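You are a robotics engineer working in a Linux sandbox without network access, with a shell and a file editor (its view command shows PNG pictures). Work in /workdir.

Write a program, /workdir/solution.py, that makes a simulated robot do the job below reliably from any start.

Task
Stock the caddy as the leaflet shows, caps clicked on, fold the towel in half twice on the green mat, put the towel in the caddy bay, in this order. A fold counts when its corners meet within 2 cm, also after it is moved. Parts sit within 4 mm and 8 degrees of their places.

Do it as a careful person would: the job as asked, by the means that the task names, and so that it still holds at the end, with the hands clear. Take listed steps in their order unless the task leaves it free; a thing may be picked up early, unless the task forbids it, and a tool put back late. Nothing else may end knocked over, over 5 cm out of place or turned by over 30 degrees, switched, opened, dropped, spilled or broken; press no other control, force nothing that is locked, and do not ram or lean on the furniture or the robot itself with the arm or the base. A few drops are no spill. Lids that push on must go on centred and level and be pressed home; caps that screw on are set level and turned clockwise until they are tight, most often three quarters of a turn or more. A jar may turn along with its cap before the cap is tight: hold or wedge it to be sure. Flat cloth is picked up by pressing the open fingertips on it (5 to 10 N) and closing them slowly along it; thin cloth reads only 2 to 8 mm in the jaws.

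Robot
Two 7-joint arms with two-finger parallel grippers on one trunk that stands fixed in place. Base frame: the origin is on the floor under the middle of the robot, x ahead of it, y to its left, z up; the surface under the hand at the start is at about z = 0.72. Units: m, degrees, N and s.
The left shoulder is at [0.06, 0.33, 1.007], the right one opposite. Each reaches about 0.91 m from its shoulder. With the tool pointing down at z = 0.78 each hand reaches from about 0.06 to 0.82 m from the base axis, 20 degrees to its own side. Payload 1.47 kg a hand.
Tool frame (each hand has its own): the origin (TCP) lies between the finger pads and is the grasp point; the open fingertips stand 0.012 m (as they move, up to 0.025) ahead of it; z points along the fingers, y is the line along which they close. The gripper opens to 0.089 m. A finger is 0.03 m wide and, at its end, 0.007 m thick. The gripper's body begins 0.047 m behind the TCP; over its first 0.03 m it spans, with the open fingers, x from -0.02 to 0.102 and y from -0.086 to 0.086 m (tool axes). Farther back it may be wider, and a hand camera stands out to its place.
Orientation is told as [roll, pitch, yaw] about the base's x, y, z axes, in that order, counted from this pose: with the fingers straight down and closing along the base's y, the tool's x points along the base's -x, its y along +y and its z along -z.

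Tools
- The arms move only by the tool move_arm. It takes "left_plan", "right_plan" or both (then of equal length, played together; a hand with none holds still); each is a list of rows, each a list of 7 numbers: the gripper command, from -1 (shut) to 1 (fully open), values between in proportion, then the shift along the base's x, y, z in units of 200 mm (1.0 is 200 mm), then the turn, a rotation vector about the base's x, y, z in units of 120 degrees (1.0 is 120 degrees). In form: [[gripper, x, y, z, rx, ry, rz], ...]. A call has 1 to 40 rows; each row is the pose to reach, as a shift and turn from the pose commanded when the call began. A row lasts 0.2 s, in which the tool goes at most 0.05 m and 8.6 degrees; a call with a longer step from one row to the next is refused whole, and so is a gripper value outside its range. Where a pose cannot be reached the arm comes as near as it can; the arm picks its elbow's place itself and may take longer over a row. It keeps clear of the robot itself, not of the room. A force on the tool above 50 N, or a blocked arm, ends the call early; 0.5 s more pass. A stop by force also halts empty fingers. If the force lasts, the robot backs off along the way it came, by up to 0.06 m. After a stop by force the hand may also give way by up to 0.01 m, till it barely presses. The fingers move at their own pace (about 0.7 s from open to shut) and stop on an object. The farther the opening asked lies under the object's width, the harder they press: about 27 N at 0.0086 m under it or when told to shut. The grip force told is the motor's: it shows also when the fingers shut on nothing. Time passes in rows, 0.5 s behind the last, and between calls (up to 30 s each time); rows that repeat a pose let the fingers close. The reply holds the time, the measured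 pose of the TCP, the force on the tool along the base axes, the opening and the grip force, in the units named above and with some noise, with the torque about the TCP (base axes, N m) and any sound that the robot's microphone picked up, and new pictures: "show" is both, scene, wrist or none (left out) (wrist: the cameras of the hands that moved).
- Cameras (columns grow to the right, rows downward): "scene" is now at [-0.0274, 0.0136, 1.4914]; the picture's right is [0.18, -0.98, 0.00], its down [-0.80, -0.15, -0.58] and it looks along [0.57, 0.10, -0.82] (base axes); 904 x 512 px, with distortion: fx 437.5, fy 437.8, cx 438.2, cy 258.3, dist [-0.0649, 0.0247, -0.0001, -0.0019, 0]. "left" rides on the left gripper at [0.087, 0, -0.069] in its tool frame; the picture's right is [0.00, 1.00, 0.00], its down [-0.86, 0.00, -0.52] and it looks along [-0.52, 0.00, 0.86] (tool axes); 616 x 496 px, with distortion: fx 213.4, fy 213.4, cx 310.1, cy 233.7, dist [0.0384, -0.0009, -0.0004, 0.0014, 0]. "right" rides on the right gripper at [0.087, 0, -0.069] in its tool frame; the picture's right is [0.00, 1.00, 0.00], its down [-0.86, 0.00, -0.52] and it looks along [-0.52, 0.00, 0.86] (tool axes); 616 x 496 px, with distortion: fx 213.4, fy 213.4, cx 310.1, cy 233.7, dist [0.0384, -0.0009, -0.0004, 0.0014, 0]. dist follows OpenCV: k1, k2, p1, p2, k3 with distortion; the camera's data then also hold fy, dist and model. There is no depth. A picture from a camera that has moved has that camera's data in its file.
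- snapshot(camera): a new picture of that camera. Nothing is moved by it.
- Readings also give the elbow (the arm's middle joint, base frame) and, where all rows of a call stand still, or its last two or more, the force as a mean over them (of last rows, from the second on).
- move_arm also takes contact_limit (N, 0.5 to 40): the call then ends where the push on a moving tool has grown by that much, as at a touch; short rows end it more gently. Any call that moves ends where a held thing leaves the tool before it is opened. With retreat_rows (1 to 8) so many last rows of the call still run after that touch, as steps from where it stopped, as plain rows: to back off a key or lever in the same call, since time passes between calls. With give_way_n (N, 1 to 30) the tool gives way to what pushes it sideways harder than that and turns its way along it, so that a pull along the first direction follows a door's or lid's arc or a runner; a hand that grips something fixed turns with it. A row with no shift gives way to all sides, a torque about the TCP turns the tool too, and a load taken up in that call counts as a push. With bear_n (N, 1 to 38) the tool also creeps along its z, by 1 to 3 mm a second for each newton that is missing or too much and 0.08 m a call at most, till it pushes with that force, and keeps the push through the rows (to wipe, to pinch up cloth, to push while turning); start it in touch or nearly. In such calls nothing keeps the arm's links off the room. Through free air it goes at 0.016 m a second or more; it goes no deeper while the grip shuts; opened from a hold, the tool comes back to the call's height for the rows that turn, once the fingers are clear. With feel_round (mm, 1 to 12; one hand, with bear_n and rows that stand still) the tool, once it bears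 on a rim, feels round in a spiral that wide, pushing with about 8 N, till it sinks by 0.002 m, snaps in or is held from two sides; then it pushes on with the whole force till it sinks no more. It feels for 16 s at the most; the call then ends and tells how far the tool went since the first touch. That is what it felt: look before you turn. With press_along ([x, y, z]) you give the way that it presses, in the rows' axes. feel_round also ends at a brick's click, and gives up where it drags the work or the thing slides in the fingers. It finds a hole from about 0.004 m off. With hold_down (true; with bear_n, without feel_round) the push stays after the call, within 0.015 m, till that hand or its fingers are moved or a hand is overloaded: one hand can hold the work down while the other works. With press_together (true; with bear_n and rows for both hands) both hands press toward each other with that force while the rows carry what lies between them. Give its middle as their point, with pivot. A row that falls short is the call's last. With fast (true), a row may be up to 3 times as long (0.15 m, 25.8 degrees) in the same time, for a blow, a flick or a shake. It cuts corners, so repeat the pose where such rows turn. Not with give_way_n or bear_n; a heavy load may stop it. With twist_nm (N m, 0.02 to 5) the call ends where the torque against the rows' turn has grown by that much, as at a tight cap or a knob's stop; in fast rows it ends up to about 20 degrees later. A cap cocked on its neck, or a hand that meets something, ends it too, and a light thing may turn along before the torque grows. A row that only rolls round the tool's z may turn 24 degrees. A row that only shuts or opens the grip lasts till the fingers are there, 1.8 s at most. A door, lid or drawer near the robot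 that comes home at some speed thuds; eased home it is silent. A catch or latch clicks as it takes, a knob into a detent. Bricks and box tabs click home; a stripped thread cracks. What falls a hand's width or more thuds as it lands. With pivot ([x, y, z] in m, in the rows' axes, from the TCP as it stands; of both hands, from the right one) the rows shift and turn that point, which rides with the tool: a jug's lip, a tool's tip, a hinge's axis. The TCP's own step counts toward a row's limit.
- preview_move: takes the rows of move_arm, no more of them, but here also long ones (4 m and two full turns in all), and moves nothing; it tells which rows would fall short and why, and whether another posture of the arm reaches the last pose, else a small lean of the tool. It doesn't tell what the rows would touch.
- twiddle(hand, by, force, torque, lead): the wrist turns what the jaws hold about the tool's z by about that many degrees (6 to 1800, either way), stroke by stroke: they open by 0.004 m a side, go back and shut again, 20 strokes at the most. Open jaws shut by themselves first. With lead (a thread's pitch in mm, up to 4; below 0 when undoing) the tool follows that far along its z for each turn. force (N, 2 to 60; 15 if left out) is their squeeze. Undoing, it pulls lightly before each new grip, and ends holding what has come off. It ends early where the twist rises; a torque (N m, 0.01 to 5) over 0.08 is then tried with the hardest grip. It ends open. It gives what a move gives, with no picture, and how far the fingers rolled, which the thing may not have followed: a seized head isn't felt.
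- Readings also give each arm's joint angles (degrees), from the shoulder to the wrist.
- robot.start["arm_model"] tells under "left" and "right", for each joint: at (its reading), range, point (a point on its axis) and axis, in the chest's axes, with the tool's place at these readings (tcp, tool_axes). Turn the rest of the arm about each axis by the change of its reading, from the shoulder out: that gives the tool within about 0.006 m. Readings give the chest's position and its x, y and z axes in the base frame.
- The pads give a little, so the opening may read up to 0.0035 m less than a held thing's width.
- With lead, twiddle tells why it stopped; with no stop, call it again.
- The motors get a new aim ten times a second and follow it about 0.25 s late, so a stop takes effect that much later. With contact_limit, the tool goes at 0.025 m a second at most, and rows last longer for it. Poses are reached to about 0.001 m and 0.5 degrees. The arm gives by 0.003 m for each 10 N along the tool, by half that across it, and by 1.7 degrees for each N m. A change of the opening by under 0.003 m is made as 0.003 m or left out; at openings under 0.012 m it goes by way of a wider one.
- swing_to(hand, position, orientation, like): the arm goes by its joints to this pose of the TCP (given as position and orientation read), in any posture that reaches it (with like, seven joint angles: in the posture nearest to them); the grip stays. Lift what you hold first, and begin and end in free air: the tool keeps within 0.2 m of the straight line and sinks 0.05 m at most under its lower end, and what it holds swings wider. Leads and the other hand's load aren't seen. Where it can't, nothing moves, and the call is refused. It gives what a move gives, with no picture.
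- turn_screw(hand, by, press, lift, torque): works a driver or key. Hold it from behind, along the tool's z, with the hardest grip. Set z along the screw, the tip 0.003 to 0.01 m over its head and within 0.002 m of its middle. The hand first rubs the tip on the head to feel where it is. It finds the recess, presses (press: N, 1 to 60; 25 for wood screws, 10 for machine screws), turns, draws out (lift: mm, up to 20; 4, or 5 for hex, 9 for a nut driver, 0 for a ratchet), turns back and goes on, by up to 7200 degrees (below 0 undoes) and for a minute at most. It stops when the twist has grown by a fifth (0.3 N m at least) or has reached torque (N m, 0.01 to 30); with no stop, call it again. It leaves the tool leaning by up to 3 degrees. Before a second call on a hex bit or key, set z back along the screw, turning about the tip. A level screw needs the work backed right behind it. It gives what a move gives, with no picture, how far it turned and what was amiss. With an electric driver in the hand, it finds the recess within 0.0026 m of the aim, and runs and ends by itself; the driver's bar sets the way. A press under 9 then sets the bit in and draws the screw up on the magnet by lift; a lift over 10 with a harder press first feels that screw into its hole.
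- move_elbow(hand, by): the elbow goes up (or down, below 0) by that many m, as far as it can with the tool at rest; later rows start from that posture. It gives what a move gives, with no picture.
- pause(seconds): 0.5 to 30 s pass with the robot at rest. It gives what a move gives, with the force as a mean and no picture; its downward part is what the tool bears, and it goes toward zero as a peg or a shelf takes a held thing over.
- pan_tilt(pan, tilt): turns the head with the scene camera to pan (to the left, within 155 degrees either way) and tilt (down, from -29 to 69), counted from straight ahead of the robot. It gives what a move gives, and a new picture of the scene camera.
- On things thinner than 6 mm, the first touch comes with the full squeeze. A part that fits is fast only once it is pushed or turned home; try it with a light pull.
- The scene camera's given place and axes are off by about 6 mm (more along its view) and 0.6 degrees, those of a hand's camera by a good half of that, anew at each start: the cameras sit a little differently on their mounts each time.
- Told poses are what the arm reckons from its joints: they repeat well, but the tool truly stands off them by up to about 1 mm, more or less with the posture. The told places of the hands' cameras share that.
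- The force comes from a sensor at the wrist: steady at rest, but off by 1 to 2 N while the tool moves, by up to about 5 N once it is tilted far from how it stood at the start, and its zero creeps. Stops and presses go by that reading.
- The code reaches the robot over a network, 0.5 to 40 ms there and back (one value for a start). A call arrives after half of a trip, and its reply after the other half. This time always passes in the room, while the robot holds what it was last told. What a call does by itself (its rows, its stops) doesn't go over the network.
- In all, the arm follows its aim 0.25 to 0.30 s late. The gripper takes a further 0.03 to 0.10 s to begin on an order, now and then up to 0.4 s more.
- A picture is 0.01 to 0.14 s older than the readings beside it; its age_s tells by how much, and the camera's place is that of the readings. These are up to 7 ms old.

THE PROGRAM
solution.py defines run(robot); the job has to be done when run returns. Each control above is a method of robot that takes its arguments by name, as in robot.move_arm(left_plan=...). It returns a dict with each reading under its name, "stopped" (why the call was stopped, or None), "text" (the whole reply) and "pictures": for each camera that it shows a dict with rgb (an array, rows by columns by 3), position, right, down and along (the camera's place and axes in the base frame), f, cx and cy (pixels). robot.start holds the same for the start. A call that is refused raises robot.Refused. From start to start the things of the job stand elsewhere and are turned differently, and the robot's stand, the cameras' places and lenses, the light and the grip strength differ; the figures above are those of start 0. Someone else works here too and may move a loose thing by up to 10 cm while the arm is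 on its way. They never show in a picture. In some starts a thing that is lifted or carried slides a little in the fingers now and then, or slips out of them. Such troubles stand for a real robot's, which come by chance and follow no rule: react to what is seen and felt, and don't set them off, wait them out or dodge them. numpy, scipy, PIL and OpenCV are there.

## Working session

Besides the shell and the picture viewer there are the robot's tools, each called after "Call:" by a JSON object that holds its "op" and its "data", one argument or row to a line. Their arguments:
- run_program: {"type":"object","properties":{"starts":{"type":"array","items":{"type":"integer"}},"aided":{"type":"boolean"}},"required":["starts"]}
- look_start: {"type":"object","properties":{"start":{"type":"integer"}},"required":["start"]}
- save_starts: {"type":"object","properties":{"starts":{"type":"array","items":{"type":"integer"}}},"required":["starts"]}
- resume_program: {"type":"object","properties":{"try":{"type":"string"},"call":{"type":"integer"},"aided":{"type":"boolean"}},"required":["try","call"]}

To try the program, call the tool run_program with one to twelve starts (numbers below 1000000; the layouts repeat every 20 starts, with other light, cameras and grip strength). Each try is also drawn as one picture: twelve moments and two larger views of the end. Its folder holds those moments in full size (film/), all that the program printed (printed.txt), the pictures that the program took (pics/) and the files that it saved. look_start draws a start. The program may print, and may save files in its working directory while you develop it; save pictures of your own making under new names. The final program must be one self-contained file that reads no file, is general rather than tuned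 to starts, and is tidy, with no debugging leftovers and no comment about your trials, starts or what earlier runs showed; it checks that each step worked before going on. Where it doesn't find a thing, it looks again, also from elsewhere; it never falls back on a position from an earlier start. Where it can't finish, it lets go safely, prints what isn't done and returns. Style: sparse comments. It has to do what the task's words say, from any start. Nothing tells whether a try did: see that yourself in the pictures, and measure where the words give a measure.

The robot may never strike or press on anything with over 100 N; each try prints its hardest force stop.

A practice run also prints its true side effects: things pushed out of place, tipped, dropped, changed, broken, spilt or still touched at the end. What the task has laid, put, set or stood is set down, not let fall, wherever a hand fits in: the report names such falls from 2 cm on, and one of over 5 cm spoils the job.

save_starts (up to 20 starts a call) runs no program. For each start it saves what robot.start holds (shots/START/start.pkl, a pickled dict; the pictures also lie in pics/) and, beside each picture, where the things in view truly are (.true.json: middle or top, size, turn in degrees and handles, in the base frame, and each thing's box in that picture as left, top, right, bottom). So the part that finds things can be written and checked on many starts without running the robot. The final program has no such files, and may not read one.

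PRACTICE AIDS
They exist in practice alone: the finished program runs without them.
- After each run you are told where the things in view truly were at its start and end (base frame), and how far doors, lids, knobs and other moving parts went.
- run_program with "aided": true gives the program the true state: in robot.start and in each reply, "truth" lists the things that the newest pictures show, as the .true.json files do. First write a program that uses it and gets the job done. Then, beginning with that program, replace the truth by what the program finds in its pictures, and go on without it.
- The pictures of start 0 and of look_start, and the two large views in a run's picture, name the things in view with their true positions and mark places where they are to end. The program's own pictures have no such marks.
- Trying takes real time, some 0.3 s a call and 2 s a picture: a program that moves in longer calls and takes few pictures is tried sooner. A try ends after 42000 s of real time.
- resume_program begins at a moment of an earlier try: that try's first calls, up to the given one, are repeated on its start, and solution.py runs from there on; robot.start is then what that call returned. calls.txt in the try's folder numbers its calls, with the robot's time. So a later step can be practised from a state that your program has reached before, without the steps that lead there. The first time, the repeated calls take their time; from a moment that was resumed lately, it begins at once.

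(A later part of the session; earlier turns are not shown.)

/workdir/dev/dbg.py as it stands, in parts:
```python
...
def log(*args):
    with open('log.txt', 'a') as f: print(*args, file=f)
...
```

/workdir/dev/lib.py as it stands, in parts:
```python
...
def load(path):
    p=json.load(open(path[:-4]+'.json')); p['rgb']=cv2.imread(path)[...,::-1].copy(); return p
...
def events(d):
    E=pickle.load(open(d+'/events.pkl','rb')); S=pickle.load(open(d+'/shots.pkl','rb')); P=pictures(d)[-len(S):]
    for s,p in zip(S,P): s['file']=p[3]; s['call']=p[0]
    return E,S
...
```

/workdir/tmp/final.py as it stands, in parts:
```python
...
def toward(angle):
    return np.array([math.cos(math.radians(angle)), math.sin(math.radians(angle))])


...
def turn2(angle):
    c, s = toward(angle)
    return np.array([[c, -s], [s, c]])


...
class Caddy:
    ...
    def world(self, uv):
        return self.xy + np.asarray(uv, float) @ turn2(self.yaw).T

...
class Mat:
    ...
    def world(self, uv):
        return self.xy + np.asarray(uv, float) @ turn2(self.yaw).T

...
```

```bash
cd /workdir && cat dev/harness.py; echo ------; cat dev/mock4.py; echo -----; cat src/90_run.py; cat dev/final.py
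```

```text
# kinematic clearances of the towel steps in all layouts: harness.py [NAME=value ...] [layouts]
import sys; sys.path.insert(0,'/workdir/dev')
exec(open('/workdir/dev/lib.py').read())
from scipy.spatial import cKDTree
top_corner=lambda v,c,o,k: c-0.012*toward(o+30)
for n in 'log corners spread_of folded brief rec mark'.split(): globals()[n]=lambda *a,**k: None
nearest=lambda p:''
import time
args=[a for a in sys.argv[1:] if '=' not in a]
for a in sys.argv[1:]:
    if '=' in a: exec(a)
L=pickle.load(open('/workdir/tmp/layouts.pkl','rb'))
S=pickle.load(open('/workdir/shots/0/start.pkl','rb'))
class Robot:
    class Refused(Exception): pass
    def __init__(s): s.start=S; s.r=dict(S,stopped=None,time_s=0); s.rows=[]; s.taut=None
    def state(s): return {h:(np.array(s.r[h+'_position']),Rot.from_euler('xyz',s.r[h+'_orientation'],degrees=True),s.r[h+'_opening']) for h in HANDS}
    def pause(s,seconds): s.r=dict(s.r,text=''); s.r['time_s']+=seconds; return s.r
    def snapshot(s,camera): return {'pictures':{camera:S['pictures'][camera]}}
    def swing_to(s,hand,position,orientation,like=None):
        s.r=dict(s.r,text=''); s.r[hand+'_position']=position; s.r[hand+'_orientation']=orientation; s.rows.append(s.state()); s.r['time_s']+=3; return s.r
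    def move_arm(s,**kw):
        s0=s.state(); n=max(len(kw.get(h+'_plan',[])) for h in HANDS); s.r=dict(s.r,text='',stopped=None); s.r['time_s']+=0.5+0.2*n
        for h in HANDS:
            if h+'_plan' in kw:
                P=np.array(kw[h+'_plan']); assert 1<=len(P)<=40 and np.abs(P[:,0]).max()<=1
                Q=np.vstack([np.zeros(7),P]); assert np.linalg.norm(np.diff(Q[:,1:4],axis=0),axis=1).max()<=0.25001
                R=Rot.from_rotvec(np.radians(Q[:,4:]*120)); assert np.degrees((R[1:]*R[:-1].inv()).magnitude()).max()<=8.6
        for i in range(n):
            for h in HANDS:
                if h+'_plan' in kw:
                    p=np.array(kw[h+'_plan'][i])
                    s.r[h+'_position']=(s0[h][0]+p[1:4]*0.2).tolist()
                    s.r[h+'_orientation']=(Rot.from_rotvec(np.radians(p[4:]*120))*s0[h][1]).as_euler('xyz',degrees=True).tolist()
                    s.r[h+'_opening']=max(0.003,(p[0]+1)/2*0.089)
            if i%2==0 or i==n-1: s.rows.append(s.state())
            if 'contact_limit' in kw and 'left_plan' in kw and 'right_plan' in kw and s.taut:
                st=s.state(); tips=[st[h][0]-st[h][1].apply(UP)*TIP for h in HANDS]
                if np.linalg.norm(tips[0]-tips[1])>s.taut[0]: s.taut.pop(0); s.r['stopped']='x'; break
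        return s.r
def rect(c,size,yaw):
    g=level_grid((0,0),np.array(size)/2,0.002,0)[...,:2].reshape(-1,2)
    return Outline(np.array(c)+g@turn2(yaw).T,0.002,np.array([0,0,.77]))
def wedge(tip,nose):
    return rect(tip+0.05*2**.5*toward(nose),(.1,.1),nose+45)
WHERE={}
def judge(A,rows,bodies,caddy):
    WHERE.clear()
    worst=dict(hand=1,arm=1,part=1,caddy=1,j7=0,j4=180,ik=0,j6=0,tiltl=0,tiltr=0)
    for st in rows:
        sk,cl={},{}
        for h,(pos,rot,gap) in st.items():
            j=A.chain[h].posture(pos,rot,0,bent=10)
            cl[h]=pos+np.vstack(hand_points(gap))@tool_axes(rot).T
            worst['tilt'+h[0]]=max(worst['tilt'+h[0]],math.degrees(np.linalg.norm(split(rot)[0])))
            if j is None: worst['ik']+=1; WHERE['ik']=h[0]+str(((pos-at(m.xy,MAT))*100).round().astype(int).tolist()); continue
            p=A.chain[h].forward(np.radians(j))[2]; pts=[p[0],p[3],p[4],p[6],pos+rot.apply(UP)*0.12]
            sk[h]=np.vstack([np.linspace(a,b,10) for a,b in zip(pts,pts[1:])])
            worst['j7']=max(worst['j7'],abs(j[6])); worst['j4']=min(worst['j4'],j[3]); worst['j6']=max(worst['j6'],abs(j[5]-40))
            full=cl[h]; tip=pos-rot.apply(UP)*TIP-at(m.xy,MAT); tag=h[0]+str((tip*100).round().astype(int).tolist()).replace(' ','')
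            v=min(*(body_distance(full,b).min() for b in bodies),*(body_distance(sk[h][:31],b).min()-0.06 for b in bodies))
            if v<worst['part']: worst['part']=v; WHERE['part']=tag
            uv=caddy.local(full[:,:2]); outside=np.linalg.norm(np.maximum(np.abs(uv)-CADDY_HALF,0),axis=-1); inside=np.clip((BAY_HALF-np.abs(uv-BAY)).min(-1),0,1)
            v=np.hypot(outside+inside,np.maximum(full[:,2]-CADDY_TOP,0)).min()
            if v<worst['caddy']: worst['caddy']=v; WHERE['caddy']=tag
        v=cKDTree(cl['left']).query(cl['right'])[0].min()
        if v<worst['hand']: worst['hand']=v; WHERE['hand']=tag
        if len(sk)==2: worst['arm']=min(worst['arm'],cKDTree(sk['left']).query(sk['right'])[0].min())
    return worst
def show(k,name,w,t):
    print(f"{k:2d} {name:7s} t{t:3.0f}",' '.join(f"{n} {v*1000:4.0f}" for n,v in w.items() if n in('hand','arm','part','caddy')),' '.join(f"{n} {v:3.0f}" for n,v in w.items() if n not in('hand','arm','part','caddy')),*(f'{n}@{v}' for n,v in WHERE.items() if n=='ik' or w[n]<0.03))
STEPS=globals().get('STEPS','open,once,align,twice,carry').split(',')
for k in [int(a) for a in args] or (0,2,6,9,10,14,17):
    r=Robot(); A=Arms(r); H=Hands(A); caddy=Caddy(*L[k]['caddy'])
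    s=Stocker.__new__(Stocker); s.caddy,s.bodies=caddy,{}
    for n in ORDER: s.bodies[n]=s.seat(n)
    bodies=list(s.bodies.values())
    T=Towel(A,H,caddy,bodies); m=T.mat=Mat(*L[k]['mat'],0,.46,.40); T.unmoved=lambda o:None
    for h in HANDS: H.park(h)
    T.half,T.short,T.force,T.top,T.low=.1795,.052,5,[0,1],[2,3]
    def towel_in(view,centre,half,cell,z=0):
        if half==0.045: return wedge(centre,LAST)
        if half==0.07:
            o=rect(centre,(.05,.05),0); o.corner=lambda outward,w:centre; return o
        if half==0.04: return rect(FLAT,(.36,.3),SPREAD)
        return QUEUE.pop(0)()
    def scoop(hand,tip,skew=0):
        globals()['LAST']=tip[1]; Towel.scoop(T,hand,tip,skew)
    T.scoop=scoop
    def apex():
        c=(H.tip('right')[:2]+H.tip('left')[:2])/2+.21*toward(DIAGONAL+90)
        return Outline(np.vstack([wedge(c+s*.04*toward(DIAGONAL),DIAGONAL-90-5*s).points for s in (-1,1)]),.002,np.array([0,0,.77]))
    tail=lambda:wedge(m.world([-.225,-.2])+.1*toward(42),42)
    def whole(hand,outline,inwards):
        sc=[0.05*(hand=='left'),0.05*(hand=='right')]
        globals()['seam']=lambda *a: sc.pop(0)
        T.scoop('left',T.loose_tip(outline)); T.opposite_corners(); T.short_edge(); T.lay_out()
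    FLAT=m.world([-.165,.045])+.15*toward(SPREAD)
    sc=m.world(globals().get('STRIP',[-0.06,0.005]))
    packet=rect(sc+.075*toward(CREASE),(.15,.18),CREASE)
    def carry(f):
        q=packet.quad(CREASE,0); T.lowest=q.corners[3]; T.square_up(q); c=T.push_out(q,q.corners[3]); print('    over',round(T.overhang(q.corners[3]),3),round(T.overhang(c),3))
        o0=A.opening; A.opening=lambda h: max(o0(h),.004); T.clamp(c,q.axis-SLANT); T.lay_in(); A.opening=o0; T.withdraw(); T.lies_folded(rect(caddy.world(BAY),(.15,.18),0))
    def al(): T.even_up(rect(sc,(.3,.18),CREASE).quad(CREASE,0))
    def out(outline,inwards):
        T.pluck(outline,inwards); print('   ',np.round(H.bearing['left'])); T.trail(); T.let_go(['left'])
    for name,taut,queue,f in (('open',[.43,.25],[tail]*3+[apex],lambda:whole('right',rect(m.world([-.03,0.03]),(.2,.2),30),range(-120,121,15))),
        ('openl',[.43,.25],[tail]*3+[apex],lambda:whole('left',packet,[CREASE-225])),
        ('bay',[],[tail],lambda:out(rect(caddy.world(BAY),(.15,.18),0),T.lay+180)),
        ('once',[.26],[],lambda:T.fold_once(rect(FLAT,(.36,.3),SPREAD).quad(SPREAD,0))),
        ('twice',[],[],lambda:T.fold_twice(rect(sc,(.3,.18),CREASE).quad(CREASE,0))),
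        ('align',[],[],al),('carry',[],[],lambda:carry(0))):
        if name not in STEPS: continue
        r.rows=[]; r.taut=taut; QUEUE=queue; t0=r.r['time_s']
        try: f(); T.withdraw()
        except Missed as e: print('MISSED',e); T.holding=set(); T.withdraw()
        show(k,name,judge(A,r.rows,bodies,caddy),r.r['time_s']-t0)
------
# crash test of the towel loop in solution.py with the kinematic robot and synthetic outlines
import sys,os,pickle,numpy as np
src=open('/workdir/dev/harness.py').read()
os.makedirs('/workdir/tmp/mock',exist_ok=True); os.chdir('/workdir/tmp/mock'); open('log.txt','w')
exec(compile(open('/workdir/solution.py').read(),'solution.py','exec'))
S=pickle.load(open('/workdir/shots/2/start.pkl','rb')); L=pickle.load(open('/workdir/tmp/layouts.pkl','rb')); k=int(sys.argv[1])
exec(src[src.index('class Robot'):src.index('WHERE={}')])
class R(Robot):
    def snapshot(s,camera): return {'pictures':{camera:S['pictures'][camera]},'truth':[dict(name='towel',own_corners=[[.5,.4,.723],[.5,.41,.724],[.51,.4,.725],[.5,.4,.73]],lies_open=.3,top_z=.74)]}
r=R(); A=Arms(r); H=Hands(A); caddy=Caddy(*L[k]['caddy'])
for h in HANDS: H.park(h)
T=Towel(A,H,caddy,stocked(caddy)); m=Mat(*L[k]['mat'],0,.46,.40); T.unmoved=lambda o:None
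def survey(): T.mat=m
T.survey=survey; FLAT=[0]
def outline():
    A.look('scene'); sc=m.world([-.06,.005])
    if T.stage=='strip': FLAT[0]=0; r.taut=[]; return rect(sc,(.3,.18),CREASE)
    r.taut=[.43,.25]
    if BAYED[0] and T.stage!='loose':
        if T.stage=='spoilt': BAYED[0]=0
        return rect(caddy.world(BAY),(.15,.18 if np.random.rand()<.5 else .1),0)
    if T.stage in ('packet','spoilt'): return rect(sc+.075*toward(CREASE),(.15,.18),CREASE)
    if FLAT[0]: r.taut=[.26]; return rect(m.world([-.165,.045])+.15*toward(SPREAD),(.36,.3),SPREAD)
    return rect(m.xy,(.2,.2),30)
T.outline=outline; BAYED=[0]; UNTIL=3000
def lay_in():
    Towel.lay_in(T); BAYED[0]=1
T.lay_in=lay_in
yellow0=yellow_map
def yellow_map(view): return yellow0(view)*(np.random.rand()<.3)+(np.random.rand()<.2)
top_corner0=top_corner
def top_corner(view,c,o,k):
    top_corner0(view,c,o,k); return c-np.random.rand()*.012*toward(o)*(np.random.rand()<.8)
opening0=A.opening
A.opening=lambda h: .004 if opening0(h)<.004 and sys._getframe(1).f_code.co_name=='clamp' and np.random.rand()<.7 else opening0(h)
def towel_in(view,centre,half,cell,z=0):
    if half==0.045: return wedge(centre,LAST)
    if half==0.07:
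        o=rect(centre,(.05,.05),0); o.corner=lambda outward,w:centre; return o
    if half==0.04: return rect(m.world([-.165,.045])+.15*toward(SPREAD),(.36,.3),SPREAD)
    if half==0.25: return wedge(m.world([-.225,-.2])+.1*toward(42),42)
    FLAT[0]=1; c=(H.tip('right')[:2]+H.tip('left')[:2])/2+.21*toward(DIAGONAL+90)
    return Outline(np.vstack([wedge(c+s*.04*toward(DIAGONAL),DIAGONAL-90-5*s).points for s in (-1,1)]),.002,np.array([0,0,.77]))
def scoop(hand,tip,skew=0):
    globals()['LAST']=tip[1]; Towel.scoop(T,hand,tip,skew)
T.scoop=scoop; seam=lambda *a: np.random.rand()
try: T.stow()
except Failed as e: print('FAILED',e)
print(r.r['time_s']); print(''.join(l[:120].rstrip()+'\n' for l in open('log.txt') if l.startswith(('STEP','MISS','   out','   shut','   BAY','   !!'))))
-----


def stand_back(arms, hands):
    """Open the right hand and take it out of the way."""
    arms.move(HAND, at(arms.aim[HAND][0], max(1.0, arms.aim[HAND][0][2])), gap=FULL)
    hands.park(HAND)


def run(robot):
    arms = Arms(robot)
    hands = Hands(arms)
    hands.park('left')
    stocker, undone = Stocker(arms, hands), []
    try:
        stocker.stock()
    except (Failed, robot.Refused) as reason:
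        undone.append(f'the caddy is not fully stocked ({reason})')
    stand_back(arms, hands)
    if undone:
        undone.append('the towel is neither folded nor in the bay')
    else:
        towel = Towel(arms, hands, stocker.caddy, list(stocker.bodies.values()))
        try:
            towel.stow()
            undone += towel.doubts
        except Failed as reason:
            undone.append(str(reason))
    print('Not done: ' + '; '.join(undone) + '.' if undone else 'Done.')
# builds the tidy single file: final.py [out]
import ast, glob, sys, re
src = ''.join(open(f).read() for f in sorted(glob.glob('/workdir/src/[0-9]*.py')))
DEV = {'log', 'rec', 'mark', 'brief', 'folded'}
drop = set()
for node in ast.walk(ast.parse(src)):
    if isinstance(node, ast.Expr) and isinstance(node.value, ast.Call) and getattr(node.value.func, 'id', None) in DEV:
        drop |= set(range(node.lineno, node.end_lineno + 1))
out = ''.join(l for i, l in enumerate(src.splitlines(True), 1) if i not in drop)
tree = ast.parse(out)
names = [n.name for n in ast.walk(tree) if isinstance(n, (ast.FunctionDef, ast.ClassDef))] + \
        [t.id for n in tree.body if isinstance(n, ast.Assign) for x in n.targets for t in ast.walk(x) if isinstance(t, ast.Name)]
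print('unused:', [n for n in names if len(re.findall(r'\b' + n + r'\b', out)) < 2 and n not in ('run',)])
open(sys.argv[1] if len(sys.argv) > 1 else '/workdir/solution.py', 'w').write(out)
print(len(out.splitlines()), 'lines')
```

```bash
cd /workdir/dev && cat lib.py | head -40; cat > t65.py <<'E'
exec(open('/workdir/dev/lib.py').read())
import re
for d in sorted(glob.glob('/workdir/runs/053_start*')):
    try: ev=events(d)
    except Exception as e: continue
    l=[x for x in open(d+'/log.txt') if x.startswith('mat ')]
    if not l: continue
    v=[float(x) for x in re.findall(r'-?\d+\.\d*',l[0])[:5]]; m=Mat(*v)
    way=toward(210); end=m.world([-.06,-.005])+.065*way
    for e in ev:
        if e['tag']=='step' and e['stage']=='strip':
            q=e['strip']; c=e['c']
            f=lambda p:((p-end)@turn2(120)*1000).round().astype(int).tolist()
            print(d[-3:],'yaw',v[2],'quad',f(q),'true',sorted(f(c[:,:2])))
E
python3 t65.py
```

```text
import glob,pickle,json,sys,os,time,re
for _f in sorted(glob.glob('/workdir/src/[0-8]*.py')): exec(compile(open(_f).read(),_f,'exec'))
def save(n,im): cv2.imwrite('/workdir/tmp/'+n+'.png',np.ascontiguousarray(im[...,::-1]) if im.ndim==3 else im)
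def tile(ims,cols):
    H=max(i.shape[0] for i in ims);W=max(i.shape[1] for i in ims)
    ims=[cv2.copyMakeBorder(i,0,H-i.shape[0],0,W-i.shape[1],0) for i in ims]
    while len(ims)%cols: ims.append(ims[0]*0)
    return np.vstack([np.hstack(ims[k:k+cols]) for k in range(0,len(ims),cols)])
def load(path):
    p=json.load(open(path[:-4]+'.json')); p['rgb']=cv2.imread(path)[...,::-1].copy(); return p
def runs(prefix): return sorted(glob.glob(f'/workdir/runs/{prefix}_start*'),key=lambda d:int(d.split('start')[-1]))
NAMES={'air duster can':'can','wipes pot':'pot','blue spray bottle':'blue bottle','green spray bottle':'green bottle','swab tube':'swab tube','keyboard brush':'brush','label remover bottle':'remover','blue spray cap':'blue cap','green spray cap':'green cap','red spray cap':'red cap','teal pot lid':'lid'}
def shots(d):
    S=pickle.load(open(d+'/shots.pkl','rb')); P=[f for f in sorted(glob.glob(d+'/pics/*.png')) if not os.path.basename(f).startswith('000_')]
    for s,f in zip(S,P): s['file']=f; s['T']={NAMES.get(n,n):t for n,t in s['truth'].items()}
    return S
def view_of(s): return View(load(s['file']),s['fix'],s['gap'])
def pictures(d):
    """(call, time, camera, file) of each snapshot of a run"""
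    calls=[l.split() for l in open(d+'/calls.txt') if l[0].isdigit()]
    fs=sorted((f for f in glob.glob(d+'/pics/*.png') if not os.path.basename(f).startswith('000_')),key=lambda f:int(os.path.basename(f).split('_')[0]))
    snaps=[c for c in calls if c[3]=='snapshot'][-len(fs):]
    return [(int(c[0]),float(c[1]),f.split('_')[-1][:-4],f) for c,f in zip(snaps,fs)]
def events(d):
    E=pickle.load(open(d+'/events.pkl','rb')); S=pickle.load(open(d+'/shots.pkl','rb')); P=pictures(d)[-len(S):]
    for s,p in zip(S,P): s['file']=p[3]; s['call']=p[0]
    return E,S
def ortho(s,c,half,cell,z=MAT+.003,ax=0,text='',dots=True):
    v=view_of(s); c=np.array(c[:2]); g=lifted(c+level_grid((0,0),half,cell,0)[...,:2]@turn2(ax).T,z)[::-1,::-1]
    im=v.sample(v.rgb,g).copy(); t=s['truth'].get('towel')
    def px(q):
        u=(v.on_level(v.project(q),z)[:2]-c)@turn2(ax); return int((half-u[1])/cell),int((half-u[0])/cell)
    if t and dots:
        for q,col in zip(np.array(t['own_corners']),[(255,0,0),(0,0,255),(255,0,255),(0,0,0)]): cv2.circle(im,px(q),2,col,-1)
    cv2.putText(im,text,(2,12),0,.42,(255,255,255),1); ortho.px=px
    return imTraceback (most recent call last):
  File "/workdir/dev/t65.py", line 11, in <module>
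    if e['tag']=='step' and e['stage']=='strip':
       ~^^^^^^^
TypeError: list indices must be integers or slices, not str
```

```bash
cd /workdir && grep -n "^BAY\|^CADDY\|def room_for\|def finger_reach\|def hand_points\|^SEATS\|^HOLES" -A3 src/*.py | head -70
```

```text
src/20_caddy.py:5:HOLES = {
src/20_caddy.py-6-    'can': (0.072, -0.0693, 0.0277), 'pot': (0.072, -0.1395, 0.0267),
src/20_caddy.py-7-    'blue bottle': (0.0, -0.0693, 0.0207), 'green bottle': (0.0, -0.1395, 0.0207),
src/20_caddy.py-8-    'swab tube': (-0.0701, -0.0571, 0.0155), 'brush': (-0.0701, -0.1032, 0.0135), 'remover': (-0.0701, -0.1493, 0.0155),
--
src/20_caddy.py:10:CADDY_HALF = np.array([0.116, 0.175])
src/20_caddy.py:11:CADDY_TOP = TABLE + 0.036
src/20_caddy.py:12:CADDY_FLOOR = TABLE + 0.005
src/20_caddy.py-13-PLATE = np.array([0.0, -0.104])
src/20_caddy.py:14:BAY = np.array([0.0, 0.070])
src/20_caddy.py:15:BAY_HALF = np.array([0.111, 0.1])
src/20_caddy.py-16-
src/20_caddy.py-17-
src/20_caddy.py-18-class Caddy:
--
src/35_grips.py:12:def finger_reach(gap):
src/35_grips.py-13-    return math.sqrt(0.05 ** 2 - ((gap - 0.02) / 2) ** 2) - 0.0245
src/35_grips.py-14-
src/35_grips.py-15-
--
src/35_grips.py:20:def hand_points(gap):
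src/35_grips.py-21-    """Points on the surface of a hand, in tool axes: (fingers, everything else)."""
src/35_grips.py-22-    tip = finger_reach(gap)
src/35_grips.py-23-    fingers = [(x, side * (gap / 2 + thick), tip - back) for side in (-1, 1) for x in np.linspace(-0.015, 0.015, 5)
--
src/35_grips.py:38:def room_for(points, bodies, caddy):
src/35_grips.py-39-    """Least distance of each set of points from the bodies, the caddy and the leaflet that stands behind it."""
src/35_grips.py-40-    uv = caddy.local(points[..., :2])
src/35_grips.py-41-    outside = np.linalg.norm(np.maximum(np.abs(uv) - CADDY_HALF, 0), axis=-1)
```

```bash
cd /workdir/dev && sed -i 's/try: ev=events(d)/try: ev=events(d)[0]/' t65.py && python3 t65.py; python3 -c "
import pickle;L=pickle.load(open('/workdir/tmp/layouts.pkl','rb'))
import numpy as np
for k in range(20): print(k,np.round(L[k]['mat'],2),np.round(L[k]['caddy'],2))"
```

```text
320 yaw -0.21 quad [[152, 14], [-149, 25], [-155, -148], [145, -162]] true [[-154, -149], [-152, -150], [139, -158], [145, -159]]
321 yaw -0.27 quad [[145, 2], [-145, 7], [-166, -144], [144, -184]] true [[-168, -144], [-151, -150], [127, -179], [146, -150]]
322 yaw -0.46 quad [[150, -3], [-149, 16], [-155, -162], [150, -176]] true [[-154, -143], [-136, -159], [137, -176], [152, -145]]
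322 yaw -0.46 quad [[143, 16], [-147, -7], [-148, -176], [156, -155]] true [[-147, -142], [-135, -178], [132, -158], [158, -152]]
325 yaw -0.35 quad [[151, -6], [-147, 17], [-156, -160], [155, -179]] true [[-159, -160], [-136, -164], [136, -177], [157, -147]]
326 yaw 0.05 quad [[143, 22], [-159, 5], [-157, -163], [148, -155]] true [[-160, -146], [-144, -166], [135, -158], [143, -145]]
326 yaw 0.05 quad [[136, 17], [-169, 6], [-149, -158], [145, -159]] true [[-145, -160], [-141, -153], [126, -165], [142, -143]]
326 yaw 0.05 quad [[109, 33], [-176, -3], [-162, -171], [133, -138]] true [[-153, -163], [-150, -160], [116, -142], [129, -126]]
326 yaw 0.05 quad [[103, 9], [-172, 1], [-185, -165], [132, -171]] true [[-182, -156], [-161, -164], [81, -179], [121, -121]]
327 yaw -0.33 quad [[149, 8], [-147, 5], [-147, -157], [147, -171]] true [[-147, -165], [-145, -154], [147, -161], [150, -156]]
329 yaw -0.29 quad [[148, 7], [-149, 10], [-150, -166], [150, -165]] true [[-151, -162], [-142, -164], [144, -162], [148, -165]]
330 yaw -0.46 quad [[150, -3], [-147, 15], [-157, -158], [154, -176]] true [[-155, -161], [-142, -165], [138, -174], [157, -148]]
334 yaw -0.24 quad [[152, 0], [-148, 17], [-158, -159], [159, -180]] true [[-156, -160], [-138, -164], [136, -176], [158, -148]]
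337 yaw -0.01 quad [[143, 24], [-146, 22], [-149, -149], [154, -149]] true [[-149, -146], [-143, -148], [148, -146], [153, -139]]
0 [0.56 0.35] [ 0.64 -0.04 -1.  ]
1 [0.61 0.3 ] [ 0.69 -0.15 -2.  ]
2 [0.56 0.25] [ 0.64 -0.17  2.  ]
3 [0.56 0.25] [ 0.64 -0.2  -3.  ]
4 [0.61 0.3 ] [ 0.71 -0.11  0.  ]
5 [0.61 0.25] [ 0.7  -0.18  1.  ]
6 [0.66 0.15] [ 0.74 -0.25  4.  ]
7 [0.61 0.25] [ 0.69 -0.19 -3.  ]
8 [0.56 0.25] [ 0.64 -0.16  2.  ]
9 [0.56 0.26] [ 6.30e-01 -1.70e-01  1.78e+02]
10 [0.66 0.3 ] [ 0.76 -0.1   1.  ]
11 [0.56 0.2 ] [ 0.65 -0.21 -2.  ]
12 [0.56 0.25] [ 0.65 -0.2   5.  ]
13 [0.56 0.25] [ 0.63 -0.15 -4.  ]
14 [0.62 0.16] [ 0.7 -0.3  3. ]
15 [0.56 0.3 ] [ 0.65 -0.13 -2.  ]
16 [0.56 0.25] [ 0.66 -0.18  1.  ]
17 [0.56 0.1 ] [ 0.64 -0.31  1.  ]
18 [0.56 0.25] [ 0.63 -0.15 -1.  ]
19 [0.56 0.2 ] [ 0.65 -0.25  1.  ]
```

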